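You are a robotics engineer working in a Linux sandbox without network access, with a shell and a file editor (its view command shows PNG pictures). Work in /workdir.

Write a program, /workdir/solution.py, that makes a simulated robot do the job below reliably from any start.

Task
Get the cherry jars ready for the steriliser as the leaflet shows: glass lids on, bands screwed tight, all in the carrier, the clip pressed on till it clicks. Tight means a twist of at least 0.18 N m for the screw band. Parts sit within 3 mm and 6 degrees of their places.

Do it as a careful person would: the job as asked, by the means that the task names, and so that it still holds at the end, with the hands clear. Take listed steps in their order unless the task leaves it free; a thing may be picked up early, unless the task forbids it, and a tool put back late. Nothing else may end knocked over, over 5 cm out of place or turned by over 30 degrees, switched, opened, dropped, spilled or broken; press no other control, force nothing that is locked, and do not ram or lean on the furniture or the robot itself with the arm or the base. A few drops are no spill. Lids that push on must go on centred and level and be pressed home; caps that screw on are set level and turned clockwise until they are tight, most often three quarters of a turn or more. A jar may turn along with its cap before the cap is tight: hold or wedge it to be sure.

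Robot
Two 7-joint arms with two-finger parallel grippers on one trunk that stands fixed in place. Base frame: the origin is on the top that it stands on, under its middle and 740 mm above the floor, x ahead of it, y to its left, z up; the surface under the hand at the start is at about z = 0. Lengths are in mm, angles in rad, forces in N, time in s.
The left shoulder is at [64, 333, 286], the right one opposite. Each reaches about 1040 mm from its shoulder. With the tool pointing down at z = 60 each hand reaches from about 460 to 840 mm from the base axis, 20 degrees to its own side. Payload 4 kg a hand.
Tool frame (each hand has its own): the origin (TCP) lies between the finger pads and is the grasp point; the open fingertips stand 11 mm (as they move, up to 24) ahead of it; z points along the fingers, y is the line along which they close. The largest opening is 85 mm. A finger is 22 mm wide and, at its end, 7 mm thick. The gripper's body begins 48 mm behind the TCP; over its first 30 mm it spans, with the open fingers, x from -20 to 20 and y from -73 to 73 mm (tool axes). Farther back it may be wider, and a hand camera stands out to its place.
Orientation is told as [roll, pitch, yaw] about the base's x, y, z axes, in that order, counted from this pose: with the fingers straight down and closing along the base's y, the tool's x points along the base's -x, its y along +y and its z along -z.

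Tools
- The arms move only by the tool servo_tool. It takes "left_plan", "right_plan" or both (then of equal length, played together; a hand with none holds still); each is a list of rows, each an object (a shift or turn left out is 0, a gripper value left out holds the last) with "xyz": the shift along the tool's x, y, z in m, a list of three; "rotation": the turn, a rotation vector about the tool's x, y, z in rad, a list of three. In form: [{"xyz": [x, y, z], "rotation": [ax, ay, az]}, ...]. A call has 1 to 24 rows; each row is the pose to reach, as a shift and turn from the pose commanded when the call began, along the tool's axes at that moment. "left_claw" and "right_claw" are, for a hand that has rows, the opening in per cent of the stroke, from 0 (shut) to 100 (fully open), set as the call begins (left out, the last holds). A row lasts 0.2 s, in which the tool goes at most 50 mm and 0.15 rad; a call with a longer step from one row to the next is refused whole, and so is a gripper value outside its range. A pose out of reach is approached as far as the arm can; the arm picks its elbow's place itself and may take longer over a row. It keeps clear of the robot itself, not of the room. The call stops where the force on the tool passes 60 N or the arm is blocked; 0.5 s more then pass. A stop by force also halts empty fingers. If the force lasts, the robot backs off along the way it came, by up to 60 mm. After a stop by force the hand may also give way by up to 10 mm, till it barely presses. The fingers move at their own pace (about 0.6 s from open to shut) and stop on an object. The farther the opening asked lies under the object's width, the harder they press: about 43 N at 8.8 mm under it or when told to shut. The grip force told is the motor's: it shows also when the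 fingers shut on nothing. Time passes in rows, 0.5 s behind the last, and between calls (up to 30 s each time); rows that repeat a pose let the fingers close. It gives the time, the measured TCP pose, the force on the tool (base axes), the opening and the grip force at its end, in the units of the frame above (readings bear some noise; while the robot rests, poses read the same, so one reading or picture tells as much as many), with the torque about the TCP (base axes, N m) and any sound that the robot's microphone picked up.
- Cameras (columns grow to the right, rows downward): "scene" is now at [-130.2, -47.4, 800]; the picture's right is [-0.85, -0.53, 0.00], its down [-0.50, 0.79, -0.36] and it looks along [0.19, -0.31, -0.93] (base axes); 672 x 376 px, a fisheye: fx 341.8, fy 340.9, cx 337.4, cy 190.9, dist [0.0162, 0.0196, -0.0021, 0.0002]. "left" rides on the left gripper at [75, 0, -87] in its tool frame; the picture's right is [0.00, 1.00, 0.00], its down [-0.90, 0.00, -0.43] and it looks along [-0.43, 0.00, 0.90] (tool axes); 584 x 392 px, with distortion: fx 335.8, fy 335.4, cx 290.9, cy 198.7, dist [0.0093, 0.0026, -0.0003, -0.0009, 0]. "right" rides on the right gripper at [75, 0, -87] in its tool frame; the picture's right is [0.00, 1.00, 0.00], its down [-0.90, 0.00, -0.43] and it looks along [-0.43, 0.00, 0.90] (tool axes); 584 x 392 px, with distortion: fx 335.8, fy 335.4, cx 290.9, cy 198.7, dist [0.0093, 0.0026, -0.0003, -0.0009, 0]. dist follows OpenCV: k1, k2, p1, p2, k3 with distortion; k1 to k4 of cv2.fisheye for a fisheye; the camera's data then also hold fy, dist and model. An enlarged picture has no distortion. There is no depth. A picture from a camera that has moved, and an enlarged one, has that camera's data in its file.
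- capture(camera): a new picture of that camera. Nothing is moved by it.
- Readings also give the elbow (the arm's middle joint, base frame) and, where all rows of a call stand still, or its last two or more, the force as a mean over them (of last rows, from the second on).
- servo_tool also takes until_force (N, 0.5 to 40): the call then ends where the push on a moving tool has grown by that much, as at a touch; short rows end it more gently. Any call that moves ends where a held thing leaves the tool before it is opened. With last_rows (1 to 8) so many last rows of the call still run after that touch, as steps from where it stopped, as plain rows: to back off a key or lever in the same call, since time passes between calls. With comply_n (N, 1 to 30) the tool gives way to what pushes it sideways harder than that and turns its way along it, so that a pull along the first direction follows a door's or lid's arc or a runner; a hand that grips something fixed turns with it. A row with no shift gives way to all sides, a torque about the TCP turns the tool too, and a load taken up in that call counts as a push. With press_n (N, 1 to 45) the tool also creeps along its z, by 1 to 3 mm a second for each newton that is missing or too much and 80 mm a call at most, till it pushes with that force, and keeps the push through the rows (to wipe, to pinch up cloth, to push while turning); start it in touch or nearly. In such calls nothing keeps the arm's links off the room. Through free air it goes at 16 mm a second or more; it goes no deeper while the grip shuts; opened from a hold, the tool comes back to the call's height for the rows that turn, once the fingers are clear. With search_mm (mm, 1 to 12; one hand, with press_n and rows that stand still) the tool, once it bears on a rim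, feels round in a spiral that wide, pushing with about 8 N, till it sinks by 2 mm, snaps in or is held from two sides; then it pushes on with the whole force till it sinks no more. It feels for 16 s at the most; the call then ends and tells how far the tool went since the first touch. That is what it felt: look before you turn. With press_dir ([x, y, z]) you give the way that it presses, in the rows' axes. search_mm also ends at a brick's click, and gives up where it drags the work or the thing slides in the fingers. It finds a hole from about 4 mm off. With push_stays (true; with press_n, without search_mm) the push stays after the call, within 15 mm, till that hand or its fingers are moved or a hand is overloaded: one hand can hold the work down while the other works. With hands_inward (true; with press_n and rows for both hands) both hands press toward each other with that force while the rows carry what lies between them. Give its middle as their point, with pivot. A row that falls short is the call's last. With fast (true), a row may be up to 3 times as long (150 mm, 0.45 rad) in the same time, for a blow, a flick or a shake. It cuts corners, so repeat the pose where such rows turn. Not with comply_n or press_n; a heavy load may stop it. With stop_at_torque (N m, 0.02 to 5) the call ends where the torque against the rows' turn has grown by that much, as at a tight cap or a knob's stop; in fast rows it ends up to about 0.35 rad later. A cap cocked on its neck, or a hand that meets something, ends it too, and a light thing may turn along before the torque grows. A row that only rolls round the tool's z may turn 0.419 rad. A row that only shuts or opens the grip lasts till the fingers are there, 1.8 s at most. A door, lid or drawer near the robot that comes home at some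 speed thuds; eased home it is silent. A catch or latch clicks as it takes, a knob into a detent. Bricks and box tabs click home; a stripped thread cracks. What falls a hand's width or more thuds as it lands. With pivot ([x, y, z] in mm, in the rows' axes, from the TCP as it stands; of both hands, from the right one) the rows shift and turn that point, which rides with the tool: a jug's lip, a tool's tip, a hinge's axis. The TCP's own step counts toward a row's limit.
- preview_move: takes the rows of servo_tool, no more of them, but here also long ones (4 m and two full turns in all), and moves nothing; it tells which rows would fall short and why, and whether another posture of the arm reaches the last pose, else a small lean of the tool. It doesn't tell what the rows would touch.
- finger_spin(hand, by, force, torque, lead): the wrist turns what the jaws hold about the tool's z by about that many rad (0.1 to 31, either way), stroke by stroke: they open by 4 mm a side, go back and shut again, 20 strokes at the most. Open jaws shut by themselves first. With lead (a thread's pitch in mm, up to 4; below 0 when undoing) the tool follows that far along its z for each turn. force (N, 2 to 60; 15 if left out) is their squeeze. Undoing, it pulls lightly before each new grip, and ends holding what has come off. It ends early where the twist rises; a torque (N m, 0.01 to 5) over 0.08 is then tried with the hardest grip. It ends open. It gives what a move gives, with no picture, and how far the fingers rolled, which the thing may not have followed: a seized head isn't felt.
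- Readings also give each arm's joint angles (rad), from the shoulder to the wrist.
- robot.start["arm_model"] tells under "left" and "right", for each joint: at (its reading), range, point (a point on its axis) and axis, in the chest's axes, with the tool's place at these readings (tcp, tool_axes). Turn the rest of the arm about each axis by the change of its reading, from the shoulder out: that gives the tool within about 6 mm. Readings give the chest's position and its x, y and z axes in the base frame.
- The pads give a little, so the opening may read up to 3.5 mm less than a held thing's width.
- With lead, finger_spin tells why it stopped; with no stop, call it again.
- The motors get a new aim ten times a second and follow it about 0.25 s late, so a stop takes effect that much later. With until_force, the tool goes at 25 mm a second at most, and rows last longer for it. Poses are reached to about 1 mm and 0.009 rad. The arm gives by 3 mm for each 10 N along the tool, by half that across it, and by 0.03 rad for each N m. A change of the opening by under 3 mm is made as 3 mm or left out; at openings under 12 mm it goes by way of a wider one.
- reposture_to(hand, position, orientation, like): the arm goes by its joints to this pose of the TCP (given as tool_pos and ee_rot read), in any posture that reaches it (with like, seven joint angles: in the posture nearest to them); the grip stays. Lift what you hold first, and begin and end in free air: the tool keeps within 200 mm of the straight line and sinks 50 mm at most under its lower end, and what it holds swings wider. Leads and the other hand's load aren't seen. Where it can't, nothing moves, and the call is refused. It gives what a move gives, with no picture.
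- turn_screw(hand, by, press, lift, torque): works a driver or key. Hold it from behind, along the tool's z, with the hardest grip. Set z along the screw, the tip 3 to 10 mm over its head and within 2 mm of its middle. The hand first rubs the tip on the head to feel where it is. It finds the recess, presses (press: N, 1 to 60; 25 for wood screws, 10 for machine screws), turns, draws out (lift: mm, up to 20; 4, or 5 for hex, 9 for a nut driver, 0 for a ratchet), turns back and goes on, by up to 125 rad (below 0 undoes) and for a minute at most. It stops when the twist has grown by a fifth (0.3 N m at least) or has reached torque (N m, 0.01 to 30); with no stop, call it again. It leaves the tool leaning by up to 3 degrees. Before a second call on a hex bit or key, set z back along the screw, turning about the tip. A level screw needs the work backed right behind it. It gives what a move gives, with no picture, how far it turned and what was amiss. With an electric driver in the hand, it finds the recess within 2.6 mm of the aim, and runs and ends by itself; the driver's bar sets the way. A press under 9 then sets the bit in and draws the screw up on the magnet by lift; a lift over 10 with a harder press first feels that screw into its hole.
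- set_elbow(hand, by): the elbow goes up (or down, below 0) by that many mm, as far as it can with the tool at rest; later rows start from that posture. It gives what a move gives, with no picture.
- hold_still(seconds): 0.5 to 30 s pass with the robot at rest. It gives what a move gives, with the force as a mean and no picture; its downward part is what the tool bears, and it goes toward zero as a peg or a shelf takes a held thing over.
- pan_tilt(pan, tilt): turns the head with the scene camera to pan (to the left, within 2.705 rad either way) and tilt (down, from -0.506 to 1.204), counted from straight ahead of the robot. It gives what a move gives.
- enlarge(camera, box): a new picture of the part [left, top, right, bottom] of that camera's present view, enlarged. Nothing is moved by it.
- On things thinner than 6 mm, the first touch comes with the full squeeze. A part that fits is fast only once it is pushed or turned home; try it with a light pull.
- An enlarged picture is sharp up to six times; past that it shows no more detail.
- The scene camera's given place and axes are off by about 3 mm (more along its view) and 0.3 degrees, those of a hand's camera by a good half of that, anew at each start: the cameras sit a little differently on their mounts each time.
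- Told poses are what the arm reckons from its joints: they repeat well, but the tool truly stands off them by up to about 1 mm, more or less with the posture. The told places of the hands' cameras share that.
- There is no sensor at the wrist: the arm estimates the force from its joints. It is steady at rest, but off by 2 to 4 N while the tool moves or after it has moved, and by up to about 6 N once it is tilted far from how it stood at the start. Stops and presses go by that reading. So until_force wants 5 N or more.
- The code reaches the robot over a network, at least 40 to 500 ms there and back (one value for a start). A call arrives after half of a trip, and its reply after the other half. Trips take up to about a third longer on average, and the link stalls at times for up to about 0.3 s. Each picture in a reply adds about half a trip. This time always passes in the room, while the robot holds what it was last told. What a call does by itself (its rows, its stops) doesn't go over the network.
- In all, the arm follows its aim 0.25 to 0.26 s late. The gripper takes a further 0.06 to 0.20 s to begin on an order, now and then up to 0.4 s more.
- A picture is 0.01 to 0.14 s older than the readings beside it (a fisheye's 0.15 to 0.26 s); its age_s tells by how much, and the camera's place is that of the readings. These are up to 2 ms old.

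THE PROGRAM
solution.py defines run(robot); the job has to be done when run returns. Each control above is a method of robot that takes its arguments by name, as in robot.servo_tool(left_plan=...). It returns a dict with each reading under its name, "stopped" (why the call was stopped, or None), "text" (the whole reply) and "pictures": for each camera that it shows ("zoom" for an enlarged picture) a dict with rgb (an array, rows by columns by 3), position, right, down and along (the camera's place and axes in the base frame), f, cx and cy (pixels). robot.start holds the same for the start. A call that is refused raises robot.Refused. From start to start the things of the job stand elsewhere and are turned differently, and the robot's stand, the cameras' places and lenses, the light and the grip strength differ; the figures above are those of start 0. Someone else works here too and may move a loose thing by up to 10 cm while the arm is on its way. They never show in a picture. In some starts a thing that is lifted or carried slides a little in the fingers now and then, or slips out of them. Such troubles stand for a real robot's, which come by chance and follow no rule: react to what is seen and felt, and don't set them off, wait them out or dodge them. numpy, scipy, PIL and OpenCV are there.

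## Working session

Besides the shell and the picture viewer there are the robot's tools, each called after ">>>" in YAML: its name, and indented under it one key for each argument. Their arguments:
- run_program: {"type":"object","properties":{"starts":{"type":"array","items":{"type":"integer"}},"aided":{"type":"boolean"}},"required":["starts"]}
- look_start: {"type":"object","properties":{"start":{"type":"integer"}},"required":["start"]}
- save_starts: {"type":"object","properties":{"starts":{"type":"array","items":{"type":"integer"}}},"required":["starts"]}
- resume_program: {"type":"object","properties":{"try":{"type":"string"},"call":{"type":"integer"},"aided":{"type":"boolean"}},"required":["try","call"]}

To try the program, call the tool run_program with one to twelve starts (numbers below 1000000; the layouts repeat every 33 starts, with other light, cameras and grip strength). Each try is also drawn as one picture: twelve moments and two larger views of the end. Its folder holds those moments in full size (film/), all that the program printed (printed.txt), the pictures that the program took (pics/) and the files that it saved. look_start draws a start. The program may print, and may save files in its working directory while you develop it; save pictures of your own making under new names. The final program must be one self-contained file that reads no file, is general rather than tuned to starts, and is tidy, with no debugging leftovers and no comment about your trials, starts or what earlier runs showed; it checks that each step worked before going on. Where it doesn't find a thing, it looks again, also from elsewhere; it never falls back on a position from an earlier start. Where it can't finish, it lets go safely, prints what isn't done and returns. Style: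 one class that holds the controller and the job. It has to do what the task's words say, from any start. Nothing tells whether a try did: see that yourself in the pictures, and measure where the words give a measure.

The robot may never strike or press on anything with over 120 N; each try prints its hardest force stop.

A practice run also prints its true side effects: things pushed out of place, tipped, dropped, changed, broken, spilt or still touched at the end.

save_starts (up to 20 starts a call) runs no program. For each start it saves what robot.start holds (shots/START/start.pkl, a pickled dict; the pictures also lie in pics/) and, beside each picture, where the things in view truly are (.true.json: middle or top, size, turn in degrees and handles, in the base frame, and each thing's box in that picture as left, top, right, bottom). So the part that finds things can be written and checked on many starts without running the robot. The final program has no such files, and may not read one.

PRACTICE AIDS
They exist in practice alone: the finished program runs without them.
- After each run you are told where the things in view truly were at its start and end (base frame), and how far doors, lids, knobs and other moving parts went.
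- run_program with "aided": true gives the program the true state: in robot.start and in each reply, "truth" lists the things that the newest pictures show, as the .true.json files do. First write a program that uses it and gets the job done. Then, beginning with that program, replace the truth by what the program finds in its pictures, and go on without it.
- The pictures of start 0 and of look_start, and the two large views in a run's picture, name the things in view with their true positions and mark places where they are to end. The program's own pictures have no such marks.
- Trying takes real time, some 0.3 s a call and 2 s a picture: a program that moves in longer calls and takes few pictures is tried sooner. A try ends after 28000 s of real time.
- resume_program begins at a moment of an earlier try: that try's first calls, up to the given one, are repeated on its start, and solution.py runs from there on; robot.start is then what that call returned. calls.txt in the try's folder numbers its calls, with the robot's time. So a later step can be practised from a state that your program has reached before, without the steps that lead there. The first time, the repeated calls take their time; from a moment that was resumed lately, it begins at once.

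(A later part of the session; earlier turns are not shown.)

```bash
cd /workdir && wc -l src/*.py dev/*.py dev/*.sh && cat src/a_head.py
```

```text
  101 src/a_head.py
  153 src/b_kin.py
  222 src/c_plan.py
  122 src/d_move.py
  156 src/e_see.py
  150 src/e_survey.py
  170 src/f_job.py
   47 dev/aided.py
   41 dev/data.py
   21 dev/evalcand.py
   45 dev/evalfit.py
   25 dev/evalsurvey.py
   29 dev/grid.py
    8 dev/hs.py
   99 dev/lib.py
   39 dev/log.py
   67 dev/mock.py
   12 dev/mont.py
   14 dev/mt.py
   21 dev/off.py
   11 dev/pinv.py
   32 dev/plotl.py
   11 dev/sh.py
   10 dev/tile.py
   42 dev/tplan.py
    4 dev/watch.py
    9 dev/build.sh
    2 dev/mk.sh
    3 dev/mockall.sh
 1666 total
"""Gets the cherry jars ready for the steriliser.

The order is the leaflet's: jars into the carrier's rings, glass lids on, bands
screwed tight, clip pressed onto the post. Lengths are in mm, angles in rad.
A pose is (x, y, z, yaw, lean): the fingers always close along a level line, and
the hand may lean about that line.
"""
import itertools
from types import SimpleNamespace

import cv2
import numpy as np
from scipy.sparse.csgraph import dijkstra
from scipy.spatial.transform import Rotation

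SIDE = {"left": 1, "right": -1}
OTHER = {"left": "right", "right": "left"}
DOWN = np.diag([-1.0, 1.0, -1.0])
UP = np.array([0.0, 0.0, 1.0, 0.0, 0.0])
TURN = np.array([0.0, 0.0, 0.0, 1.0, 0.0])
YAWS = np.arange(24) * np.pi / 12

# nip: height of the grip above the part's foot; depth: how far ahead of the TCP that lies;
# seat: height of the part's foot once it is set on its place.
KINDS = {
    "jar": SimpleNamespace(radius=26.0, height=78.0, width=52.0, nip=42.0, depth=8.0, seat=4.0),
    "lid": SimpleNamespace(radius=23.0, height=14.0, width=46.0, nip=11.5, depth=16.0, seat=76.0),
    "band": SimpleNamespace(radius=27.5, height=21.0, width=54.0, nip=13.0, depth=14.0, seat=77.0),
    "clip": SimpleNamespace(radius=52.0, height=28.0, width=27.0, nip=18.0, depth=14.5, seat=92.5),
}
RING_SPOTS = 47.5 * np.array([(np.cos(angle), np.sin(angle), 0) for angle in np.radians([0, 120, 240])])
BAND_DOWN = 71.0
GIVE = 0.33
HOVER = 90.0
FREE_Z = 200.0
TIGHT_STROKE = 0.25

# The rigid part of a hand as balls in its tool frame: x, y, z, radius.
HAND_BALLS = np.array(
    [(0, y, -68, 21) for y in (-12, 12)]
    + [(0, 0, z, 39) for z in (-115, -150, -190, -230, -270)]
    + [(-41, y, z, 14) for y in (-8, 8) for z in (-91, -110)]
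    + [(81, y, -101, 19) for y in (-8, 8)]
    + [(55, y, -155, 25) for y in (-26, 0, 26)]
    + [(52, 0, -118, 15), (0, 0, -309, 52)], float)
# The camera mast's bracket, pole and head as rods: one end, the other end, radius.
MAST_RODS = [((5, 0, 135), (-140, 0, 150), 40), ((-45, 0, 150), (-165, 0, 750), 32),
             ((-120, -40, 790), (-120, 40, 790), 70)]
MAST_FOOT = (-30, 0, 52, 120)
LEAFLET = SimpleNamespace(depth=193.0, height=265.0, slant=0.47)
FURNITURE_TOP = 300.0
UNSEEN = (0, 0, 1e4, LEAFLET.height)

# Edges of an open finger's pad in the tool frame, each from one end to the other.
PAD_EDGES = [((11.3, 43.7, 5.7), (11.3, 43.7, -24)), ((11.3, 48.6, -3), (11.3, 48.6, -24)),
             ((11.3, 43, 7.5), (11.3, 48, 7.5)), ((11.3, 44, -26.3), (11.3, 48, -26.3)),
             ((6, 42.3, 8.5), (-7, 42.3, 8.5))]
# The circles that show as edges: radius, height, and seen on the near side (1), the far side (-1) or both.
RIMS = {
    "jar": [(19, 65.6, -1), (19.3, 77.5, 1), (23.1, 63.7, 1), (25.8, 2, 1)],
    "mouth": [(19, 65.6, -1), (19.3, 77.5, 1), (23.1, 63.7, 1)],
    "lid": [(23, 11.8, -1), (23.2, 8.3, 1)],
    "band": [(16.6, 20.8, 0), (25.9, 21, 0), (27.2, 0, 1)],
    "clip": [(4.3, 28, 0), (13.5, 28, 0), (44, 3, 0), (51.5, 3, 0)],
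    "carrier": [(83.6, 11.3, 0), (87, 11.3, 0)],
    "ring": [(28.5, 21, 0), (31.5, 21, 0)],
}
# The colours by which a thing is known, each on a circle: colour, radius, height, shift toward the camera.
SIGNS = {
    "jar": [("red", 8, 35, 12), ("fruit", 12, 68, 0)],
    "lid": [("pale", 8, 14, 0), ("pale", 17, 14, 0)],
    "band": [("brass", 21.5, 21, 0), ("dark", 11, 21, 0)],
    "clip": [("red", 9, 28, 0), ("grey", 47.5, 3, 0)],
    "carrier": [("grey", 78, 12, 0), ("grey", 66, 12, 0)],
}
CELL = 10.0
CELLS = np.stack(np.meshgrid(np.arange(-600, 1100, CELL), np.arange(-1000, 1200, CELL), 0), -1)[:, :, 0]
VANTAGES = (0.3, 1.9, -0.4)
CIRCLE = np.c_[np.cos(np.arange(48) * np.pi / 24), np.sin(np.arange(48) * np.pi / 24), np.zeros(48)]
# From the logarithms of red, green and blue to warmth, greenness and lightness.
TINTS = np.array([[1, -1 / 2, 1 / 3], [0, 1, 1 / 3], [-1, -1 / 2, 1 / 3]], np.float32)


class JarPacker:
    """The controller and the job."""

    def __init__(self, robot):
        self.robot = robot
        self.state = dict(robot.start)
        self.arms = {hand: self.read_arm(robot.start["arm_model"][hand]) for hand in SIDE}
        self.parked = {hand: self.posture(hand, self.park_pose(hand)[None])[0] for hand in SIDE}
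        self.aims = {hand: self.tool(hand) for hand in SIDE}
        self.mounts = {hand: np.zeros(3) for hand in SIDE}
        self.busy = None
        self.loose = []
        self.leaflets = []
        self.clutter = [UNSEEN]
        self.table = self.carrier = None
        self.clip_on = False
        self.rings = [SimpleNamespace(at=None, holds=[], tight=False) for _ in range(3)]
```

```bash
cd /workdir && cat src/b_kin.py src/c_plan.py
```

```text
    # ------------------------------------------------------------------ kinematics

    def read_arm(self, model):
        """The arm's joints in the base frame."""
        chest = np.array(self.state["chest position"], float)
        points = np.array(model["point"], float) + chest
        axes = np.array(model["axis"], float)
        axes /= np.linalg.norm(axes, axis=1, keepdims=True)
        return SimpleNamespace(
            points=points, axes=axes, skew=np.cross(np.eye(3)[None], axes[:, None]),
            at=np.array(model["at"], float), limits=np.array(model["range"], float),
            tcp=np.array(model["tcp"]) + chest,
            tool=Rotation.from_matrix(np.array(model["tool_axes"]).T).as_matrix(),
            shoulder=np.r_[points[0, :2], points[1, 2]], links=(420.8, 314.3, 309.5))

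    @staticmethod
    def wrap(angle):
        return (angle + np.pi) % (2 * np.pi) - np.pi

    @staticmethod
    def frame(pose):
        """The tool's axes, as columns, at these poses."""
        c, s = np.cos(pose[..., 3]), np.sin(pose[..., 3])
        cl, sl = np.cos(pose[..., 4]), np.sin(pose[..., 4])
        rows = [[-c * cl, -s, -c * sl], [-s * cl, c, -s * sl], [sl, 0 * c, -cl]]
        return np.stack([np.stack(row, -1) for row in rows], -2)

    def chain(self, hand, q):
        """Joint points, joint axes, TCP and tool axes for a batch of postures."""
        arm = self.arms[hand]
        turn, shift = np.tile(np.eye(3), (len(q), 1, 1)), np.zeros((len(q), 3))
        points, axes = [], []
        for point, axis, skew, angle in zip(arm.points, arm.axes, arm.skew, (q - arm.at).T):
            points.append(turn @ point + shift)
            axes.append(turn @ axis)
            angle = angle[:, None, None]
            turn = turn @ (np.eye(3) + np.sin(angle) * skew + (1 - np.cos(angle)) * (skew @ skew))
            shift = points[-1] - turn @ point
        return np.stack(points, 1), np.stack(axes, 1), turn @ arm.tcp + shift, turn @ arm.tool

    def pursue(self, hand, q, poses, steps):
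        """Goes to the poses with the least joint motion, as the arm's servo does."""
        wanted = self.frame(poses)
        for _ in range(steps):
            points, axes, tcp, tool = self.chain(hand, q)
            error = np.c_[(poses[:, :3] - tcp) / 300, np.cross(tool, wanted, axis=1).sum(2) / 2]
            jac = np.concatenate([np.cross(axes, tcp[:, None] - points) / 300, axes], 2)
            gram = jac.transpose(0, 2, 1) @ jac + 1e-4 * np.eye(6)
            q = q + np.clip((jac @ np.linalg.solve(gram, error[..., None]))[..., 0], -0.4, 0.4)
        return q, np.linalg.norm(error, axis=1)

    def posture(self, hand, poses, bend=1):
        """Elbow-up postures for these poses, with the wrist bent down (1) or up (-1)."""
        arm, side, tool = self.arms[hand], SIDE[hand], self.frame(poses)
        upper, fore, last = arm.links
        x, y, z = (poses[:, :3] - last * tool[..., 2] - arm.shoulder).T
        cosine = (x * x + y * y + z * z - upper ** 2 - fore ** 2) / (2 * upper * fore)
        elbow, swing = np.arccos(np.clip(cosine, -1, 1)), np.arctan2(y, x)
        pitch = np.arctan2(np.hypot(x, y), z) - np.arctan2(
            fore * np.sin(elbow), upper + fore * np.cos(elbow))
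        forearm = Rotation.from_euler("ZY", np.c_[swing, pitch + elbow]).as_matrix()
        m = forearm.transpose(0, 2, 1) @ tool * [-1, -1, 1]
        q = np.c_[-side * swing, pitch, 0 * x, elbow,
                  side * np.arctan2(bend * m[:, 1, 2], bend * m[:, 0, 2]),
                  bend * np.arccos(np.clip(m[:, 2, 2], -1, 1)),
                  side * np.arctan2(bend * m[:, 2, 1], -bend * m[:, 2, 0])]
        return self.pursue(hand, q, poses, 3)[0]

    def park_pose(self, hand, swing=1.12, reach=400.0):
        """Out of the way and in line with the head's view, with the hand's camera looking down."""
        swing *= SIDE[hand]
        place = self.arms[hand].shoulder[:2] + reach * np.array([np.cos(swing), np.sin(swing)])
        return np.r_[place, 430.0, swing + np.pi, 0.0]

    # ------------------------------------------------------------------ clearance

    def balls(self, hand, q, opening):
        """The hand, forearm and upper arm as balls: centres per posture, and radii."""
        tip = 11 + 13.5 * np.sqrt(max(0.0, 1 - (opening / 85) ** 2))
        pad = opening / 2
        finger = [(x, pad + 6.5, tip - back, 7) for x in (-5, 5) for back in (7, 18, 30)]
        finger += [(0, pad + 16, tip - 47, 16), (0, pad / 2 + 35, tip / 2 - 64, 17), (0, 54, -82, 17)]
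        own = np.vstack([finger, np.array(finger) * [1, -1, 1, 1], HAND_BALLS])
        points, _, tcp, tool = self.chain(hand, q)
        share = np.linspace(0.2, 1, 5)[:, None]
        links = [points[:, a, None] * (1 - share) + points[:, b, None] * share for a, b in ((5, 3), (3, 1))]
        centres = np.concatenate([tcp[:, None] + own[:, :3] @ tool.transpose(0, 2, 1)] + links, 1)
        return centres, np.r_[own[:, 3], [48] * 5, [54] * 5]

    def columns(self, skip=()):
        """What stands on the table as upright cylinders with a margin: x, y, radius, top."""
        found = [MAST_FOOT, *self.clutter, *((*arm.shoulder[:2], 56, 290) for arm in self.arms.values())]
        for part in self.loose:
            if not any(part is other for other in skip):
                kind = KINDS[part.kind]
                found.append((*part.at[:2], kind.radius + 5, part.at[2] + kind.height + 4))
        if self.carrier is not None:
            found += [(*self.carrier[:2], 85, 16), (*self.carrier[:2], 8, 94), (*self.carrier[:2], 5, 115)]
            for ring in self.rings:
                filled = ring.holds and not any(ring is other for other in skip)
                found.append((*ring.at, 29, 84 + 8 * (len(ring.holds) - 1)) if filled else (*ring.at, 31, 25))
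        return np.array(found, float)

    def distance(self, points, skip=()):
        """How far these points are from everything but the arms and the table."""
        columns = self.columns(skip)
        x, y, z = (points[..., i, None] for i in range(3))
        aside, above = np.hypot(x - columns[:, 0], y - columns[:, 1]) - columns[:, 2], z - columns[:, 3]
        outside = np.hypot(np.maximum(aside, 0), np.maximum(above, 0))
        least = (outside + np.minimum(np.maximum(aside, above), 0)).min(-1)
        for start, end, radius in MAST_RODS:
            offset, rod = points - start, np.subtract(end, start)
            along = np.clip(offset @ rod / (rod @ rod), 0, 1)
            least = np.minimum(least, np.linalg.norm(offset - along[..., None] * rod, axis=-1) - radius)
        for x0, y0, facing, half in self.leaflets:
            c, s = np.cos(facing), np.sin(facing)
            dx, dy, z = points[..., 0] - x0, points[..., 1] - y0, points[..., 2]
            deep, wide = dx * c + dy * s, np.abs(dy * c - dx * s) - half
            face = z * np.sin(LEAFLET.slant) - deep * np.cos(LEAFLET.slant)
            section = np.max([face, deep - LEAFLET.depth, z - LEAFLET.height], 0)
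            beyond = np.maximum(LEAFLET.depth + 10 - deep, z - FURNITURE_TOP)
            least = np.min([least, np.hypot(np.maximum(section, 0), np.maximum(wide, 0)) - 12, beyond], 0)
        return least

    def margin(self, hand, q, opening, skip=(), other=None):
        """Room to spare in mm for each posture; a joint's nearness to its stop counts too."""
        centres, radii = self.balls(hand, q, opening)
        room = (self.distance(centres[:, :-3], skip) - radii[:-3]).min(1)
        room = np.minimum(room, 8 * ((centres[..., 2] - radii)[:, :-10].min(1) - 1))
        theirs, sizes = other or self.balls(OTHER[hand], self.parked[OTHER[hand]][None], 85)
        pairs = ((centres, radii, theirs, sizes + 3),
                 (centres[:, :-11], radii[:-11], centres[:, -5:], radii[-5:] + 8))
        for first, first_radii, second, second_radii in pairs:
            squares = (first ** 2).sum(-1)[..., None] + (second ** 2).sum(-1)[:, None]
            apart = np.sqrt(np.abs(squares - 2 * first @ second.transpose(0, 2, 1)))
            room = np.minimum(room, (apart - first_radii[:, None] - second_radii).min((1, 2)))
        limits = self.arms[hand].limits
        slack = np.minimum(q - limits[:, 0], limits[:, 1] - q) - [0.1, 0.1, 0.1, 0.05, 0.1, 0.08, 0.1]
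        return np.min([room, 200 * slack.min(1), 200 * (q[:, 3] - 0.3)], 0)

    def rehearse(self, hand, q, paths, opening, skip=(), other=None):
        """Plays a batch of paths in the model; gives each one's least margin and last posture."""
        least = np.full(len(paths), 30.0)
        for poses in paths.transpose(1, 0, 2):
            alive = least > 0
            if not alive.any():
                break
            q = q.copy()
            q[alive], error = self.pursue(hand, q[alive], poses[alive], 3)
            room = self.margin(hand, q[alive], opening, skip, other)
            least[alive] = np.minimum(least[alive], np.where(error < 0.02, room, -1))
        return least, q

    # ------------------------------------------------------------------ planning

    @staticmethod
    def line(start, end, step=35.0, turn=0.12):
        """Poses from start (left out) to end, in short steps."""
        change = end - start
        count = max(np.linalg.norm(change[:3]) / step, np.linalg.norm(change[3:]) / turn, 1)
        return np.linspace(start, end, int(np.ceil(count)) + 1)[1:]

    def grip_pose(self, name, foot, yaw, lean):
        """Where the TCP is when it holds a part whose foot is at this place."""
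        kind = KINDS[name]
        yaw, lean = np.broadcast_arrays(yaw, lean)
        pose = np.stack([0 * yaw + foot[0], 0 * yaw + foot[1], foot[2] + kind.nip + 3 * abs(lean), yaw, lean], -1)
        pose[..., :3] -= kind.depth * self.frame(pose)[..., 2]
        return pose

    def sweep(self, hand, start, end):
        """A level path round the arm's own base, which keeps the wrist's roll within its range."""
        arm = self.arms[hand]
        ends = np.array([start, end])
        wrist = ends[:, :2] - arm.links[2] * self.frame(ends)[:, :2, 2] - arm.shoulder[:2]
        swing, reach = np.arctan2(wrist[:, 1], wrist[:, 0]), np.hypot(*wrist.T)
        roll = self.wrap(ends[:, 3] - swing - np.pi)
        count = 2 + int(max(np.hypot(np.ptp(reach), np.ptp(swing) * (reach.max() + 60)) / 35,
                            (np.ptp(roll) + np.ptp(swing)) / 0.12))
        swing, reach, roll, height = (np.linspace(*v, count) for v in (swing, reach, roll, ends[:, 2]))
        path = np.c_[arm.shoulder[0] + reach * np.cos(swing), arm.shoulder[1] + reach * np.sin(swing),
                     height, swing + np.pi + roll, 0 * roll + start[4]]
        path[:, :2] += arm.links[2] * self.frame(path)[:, :2, 2]
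        return path

    def rate_columns(self, hand, poses, opening, skip):
        """Margins for coming straight down from free air to each of these poses."""
        entries = poses.copy()
        entries[:, 2] = np.maximum(poses[:, 2] + HOVER, FREE_Z)
        share = np.array([0, 0.4, 0.7, 0.85, 1])[:, None]
        paths = entries[:, None] * (1 - share) + poses[:, None] * share
        return self.rehearse(hand, self.posture(hand, entries), paths, opening, skip)[0], entries

    def plan_carries(self, part, goals, leans):
        """Yields ways to take the part to one of the goals, the most comfortable first."""
        kind, options = KINDS[part.kind], []
        for hand, lean in itertools.product(SIDE, leans):
            takes = self.grip_pose(part.kind, part.at, YAWS, lean)
            take_room, entries = self.rate_columns(hand, takes, kind.width + 20, [part])
            if take_room.max() <= 0:
                continue
            swing = np.arctan2(*(part.at[:2] - self.arms[hand].shoulder[:2])[::-1])
            for goal in goals:
                puts = self.grip_pose(part.kind, goal.foot, goal.yaws, lean)
                put_room = self.rate_columns(hand, puts, kind.width + 12, [part, goal.ring])[0]
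                turn = np.arctan2(*(goal.foot[:2] - self.arms[hand].shoulder[:2])[::-1])
                rolls = self.wrap(YAWS - swing - np.pi)[:, None], self.wrap(goal.yaws - turn - np.pi)
                cost = (150 / (take_room.clip(0)[:, None] + 2) + 100 / (put_room.clip(0) + 2) + goal.costs
                        + 2 * abs(rolls[0] - rolls[1]) + 50 * abs(lean) + 3 * (hand != self.busy)
                        + np.linalg.norm(goal.foot - part.at) / 100)
                cost[(take_room[:, None] <= 0) | (put_room <= 0)] = np.inf
                for flat in np.argsort(cost, axis=None)[:12:4]:
                    i, j = np.unravel_index(flat, cost.shape)
                    if np.isfinite(cost[i, j]):
                        options.append((cost[i, j], hand, goal, entries[i], takes[i], puts[j]))
        for cost, hand, goal, entry, take, put in sorted(options, key=lambda option: option[0]):
            q = self.posture(hand, entry[None])
            low = self.rehearse(hand, q, self.line(entry, take)[None], kind.width + 20, [part])[1]
            path = self.plan_lift(hand, low, part, take, put, goal)
            if path is not None:
                yield SimpleNamespace(hand=hand, goal=goal, entry=entry, q=q[0], take=take, put=put, path=path, cost=cost)

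    def plan_lift(self, hand, q, part, take, put, goal):
        """The lowest clear path from the grip to the pose above the goal, or None."""
        kind = KINDS[part.kind]
        above = put + UP * HOVER
        for height in (128, 170, 230, 300):
            level = take[2] - part.at[2] + height
            ends = [np.r_[pose[:2], max(level, floor), pose[3:]] for pose, floor in ((take, 0), (put, above[2]))]
            arc = self.sweep(hand, *ends)
            arc[:, 3] += np.round((take[3] - arc[0, 3]) / (2 * np.pi)) * 2 * np.pi
            last = np.r_[put[:3], arc[-1, 3:]]
            path = np.vstack([self.line(take, arc[0]), arc[1:], self.line(arc[-1], last + UP * HOVER)])
            load = arc[:, :3] + kind.depth * self.frame(arc)[..., 2]
            if self.distance(load, [part]).min() < min(kind.radius, kind.nip) + 8:
                continue
            whole = np.vstack([path, self.line(path[-1], last)])
            if self.rehearse(hand, q, whole[None], kind.width + 4, [part, goal.ring])[0][0] > 0:
                return path
        return None

    def ring_goal(self, name, ring):
        """A place in the carrier. The fingers go past its post and the neighbouring jars."""
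        inward = np.arctan2(*(self.carrier[:2] - ring.at)[::-1])
        offsets = np.linspace(-0.75, 0.75, 7)
        sides = (0,) if name == "jar" else (0, np.pi)
        yaws = np.concatenate([inward + side + offsets for side in sides])
        return SimpleNamespace(ring=ring, foot=np.r_[ring.at, KINDS[name].seat], yaws=yaws,
                               costs=np.tile(4 * abs(offsets), len(sides)))

    def post_goal(self):
        return SimpleNamespace(ring=None, foot=np.r_[self.carrier[:2], KINDS["clip"].seat], yaws=YAWS, costs=0)

    def table_goals(self, part):
        """Free spots on the table that both hands reach upright."""
        x, y = np.meshgrid(np.arange(140.0, 560, 20), np.arange(-300.0, 301, 20))
        spots = np.c_[x.ravel(), y.ravel(), np.full(x.size, 5.0)]
        room = self.distance(spots, [part]) - KINDS[part.kind].radius
        reach = np.array([np.hypot(*(spots - arm.shoulder)[:, :2].T) for arm in self.arms.values()])
        good = (room > 12) & (reach.min(0) > 280) & (reach.max(0) < 660) & self.on_table(spots)
        cost = np.where(good, np.linalg.norm(spots - part.at, axis=1) / 10 - np.minimum(room, 45), np.inf)
        goals = []
        while len(goals) < 4 and np.isfinite(cost.min()):
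            spot = spots[cost.argmin()]
            goals.append(SimpleNamespace(ring=None, foot=spot * [1, 1, 0], yaws=YAWS, costs=0))
            cost[np.linalg.norm(spots - spot, axis=1) < 70] = np.inf
        return goals

    def plan_strokes(self, ring):
        """The upright grips on a band, each with the widest range of roll that is clear."""
        inward = np.arctan2(*(self.carrier[:2] - ring.at)[::-1])
        found = []
        for hand, side in itertools.product(SIDE, (0, np.pi)):
            for middle, half in ((0, 0.8), (0.2, 0.6), (-0.2, 0.6), (0.45, 0.4), (-0.45, 0.4), (0, 0.4),
                                 (0.7, 0.25), (-0.7, 0.25)):
                grip = self.grip_pose("band", np.r_[ring.at, BAND_DOWN], inward + side + middle, 0.0)
                entry = np.r_[grip[:2], FREE_Z, grip[3:]]
                stops = [entry, grip, grip + TURN * half, grip - TURN * half, grip]
                path = np.vstack([self.line(a, b, turn=0.25) for a, b in itertools.pairwise(stops)])
                q = self.posture(hand, entry[None])
                room, low = self.rehearse(hand, q, path[None], 62, [ring])
                if room[0] > 0:
                    found.append(SimpleNamespace(hand=hand, entry=entry, q=q[0], grip=grip, low=low, half=half))
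                    break
        return found

    def plan_twists(self, ring):
        """Yields ways to tighten a band with one hand while the other holds the jar.

        Where the second hand can't get at the jar in its ring, the first one lifts it.
        """
        tops = self.plan_strokes(ring)
        open_air = np.array([320.0, 0.0]) - ring.at
        for shift in (0, 0, 0), (0, 0, 50), (0, 0, 105), (0, 0, 160), (*(open_air / 2), 160), (*open_air, 160):
            options = []
            for top, roll in itertools.product(tops, (0, -0.5, 0.5, -1.1, 1.1)):
                if shift[2] == 0 and abs(roll) + TIGHT_STROKE > top.half:
                    continue
                raised = top.grip + UP * shift[2]
                lift = np.vstack([self.line(top.grip, raised), self.line(raised, top.grip + [*shift, roll, 0])])
                room, high = self.rehearse(top.hand, top.low, lift[None], 62, [ring])
                stroke = high + np.outer([-TIGHT_STROKE, 0, TIGHT_STROKE], np.eye(7)[6])
                if min(room[0], self.margin(top.hand, stroke, 62, [ring]).min()) <= 0:
                    continue
                centres, radii = self.balls(top.hand, stroke, 62)
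                swept = centres.reshape(1, -1, 3), np.tile(radii, 3)
                for cost, hold in self.plan_holds(OTHER[top.hand], ring, np.add((*ring.at, 4), shift), swept):
                    cost += abs(roll) + 3 * (top.hand != self.busy)
                    options.append((cost, SimpleNamespace(top=top, lift=lift, hold=hold, shift=shift)))
            for _, plan in sorted(options, key=lambda option: option[0])[:4]:
                helper = OTHER[plan.top.hand]
                waiting = self.balls(plan.top.hand, plan.top.q[None], 62)
                if self.plan_route(helper, self.parked[helper], plan.hold.q, waiting):
                    yield plan

    def plan_holds(self, hand, ring, foot, top):
        """Ways for this hand to take the body of a jar, whose foot is at that place, from the side."""
        leans = (1.15, 1.28, 1.45) + (-1.15, -1.4) * int(foot[2] > 100)
        yaw, lean = (grid.ravel() for grid in np.meshgrid(np.arange(36) * np.pi / 18, leans))
        grips = np.c_[np.tile(foot + [0, 0, 42 if foot[2] < 10 else 28], (len(yaw), 1)), yaw, lean]
        grips[:, :3] -= 4 * self.frame(grips)[..., 2]
        found = []
        for bend in (-1, 1):
            q = self.posture(hand, grips, bend)
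            near = grips[(self.margin(hand, q, 70, [ring], top) > 0) & (q[:, 0] < 1.5)]
            if not len(near):
                continue
            backs = near.copy()
            backs[:, :3] -= 65 * self.frame(near)[..., 2]
            entries = backs.copy()
            entries[:, 2] = np.maximum(backs[:, 2], 180)
            entries[:, :2] -= 50 * self.frame(near)[:, :2, 2]
            paths = np.concatenate([np.linspace(entries, backs, 5, axis=1), np.linspace(backs, near, 5, axis=1)[:, 1:]], 1)
            q = self.posture(hand, entries, bend)
            room = self.rehearse(hand, q, paths, 70, [ring], top)[0]
            for i in np.argsort(-room)[:2]:
                if room[i] > 2:
                    found.append((100 / (room[i] + 2) + np.abs(q[i] - self.parked[hand]).max(), SimpleNamespace(
                        entry=entries[i], q=q[i], back=backs[i], grip=near[i], room=room[i])))
        return found

    def plan_route(self, hand, start, goal, other):
        """Postures to pass on a clear way through joint space, or None."""
        def room(q):
            return np.minimum(self.margin(hand, q, 85, (), other), self.chain(hand, q)[2][:, 2] - floor)

        def penalty(a, b):
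            rooms = room(np.linspace(a, b, 3 + int(np.abs(b - a).max() / 0.06)))
            least = rooms[1:-1].min() - min(0, rooms[0] - 2, rooms[-1] - 2)
            return 1e6 if least <= 0 else max(0.0, min(25, rooms[0], rooms[-1]) - least) / 3

        floor = min(FREE_Z, *self.chain(hand, np.array([start, goal]))[2][:, 2]) - 40
        if penalty(start, goal) < 1:
            return [goal]
        random = np.random.default_rng(0)
        share = np.clip(random.uniform(-1.5, 2.5, (600, 1)) + random.normal(0, 0.7, (600, 7)), 0, 1)
        noise = random.normal([0, -0.5, 0, -0.2, 0, 0, 0], [0.3, 0.35, 0.1, 0.4, 0.3, 0.3, 0.2], (600, 7))
        nodes = start + share * (goal - start) + noise * random.uniform(0.2, 1.2, (600, 1))
        nodes = np.vstack([start, goal, nodes[room(nodes) > 25][:200]])
        costs = 1 + np.linalg.norm((nodes[:, None] - nodes) * [1.5, 1.5, 1, 1.2, 0.7, 0.7, 0.3], axis=2) ** 1.3
        checked = set()
        for _ in range(300):
            total, before = dijkstra(costs, indices=1, return_predecessors=True)
            if total[0] >= 1e6:
                break
            way = [0]
            while way[-1] != 1:
                way.append(before[way[-1]])
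            fresh = [edge for edge in itertools.pairwise(way) if edge not in checked]
            if not fresh:
                return list(nodes[way[1:]])
            for a, b in fresh:
                checked.add((a, b))
                costs[a, b] = costs[b, a] = costs[a, b] + penalty(nodes[a], nodes[b])
        return None
```

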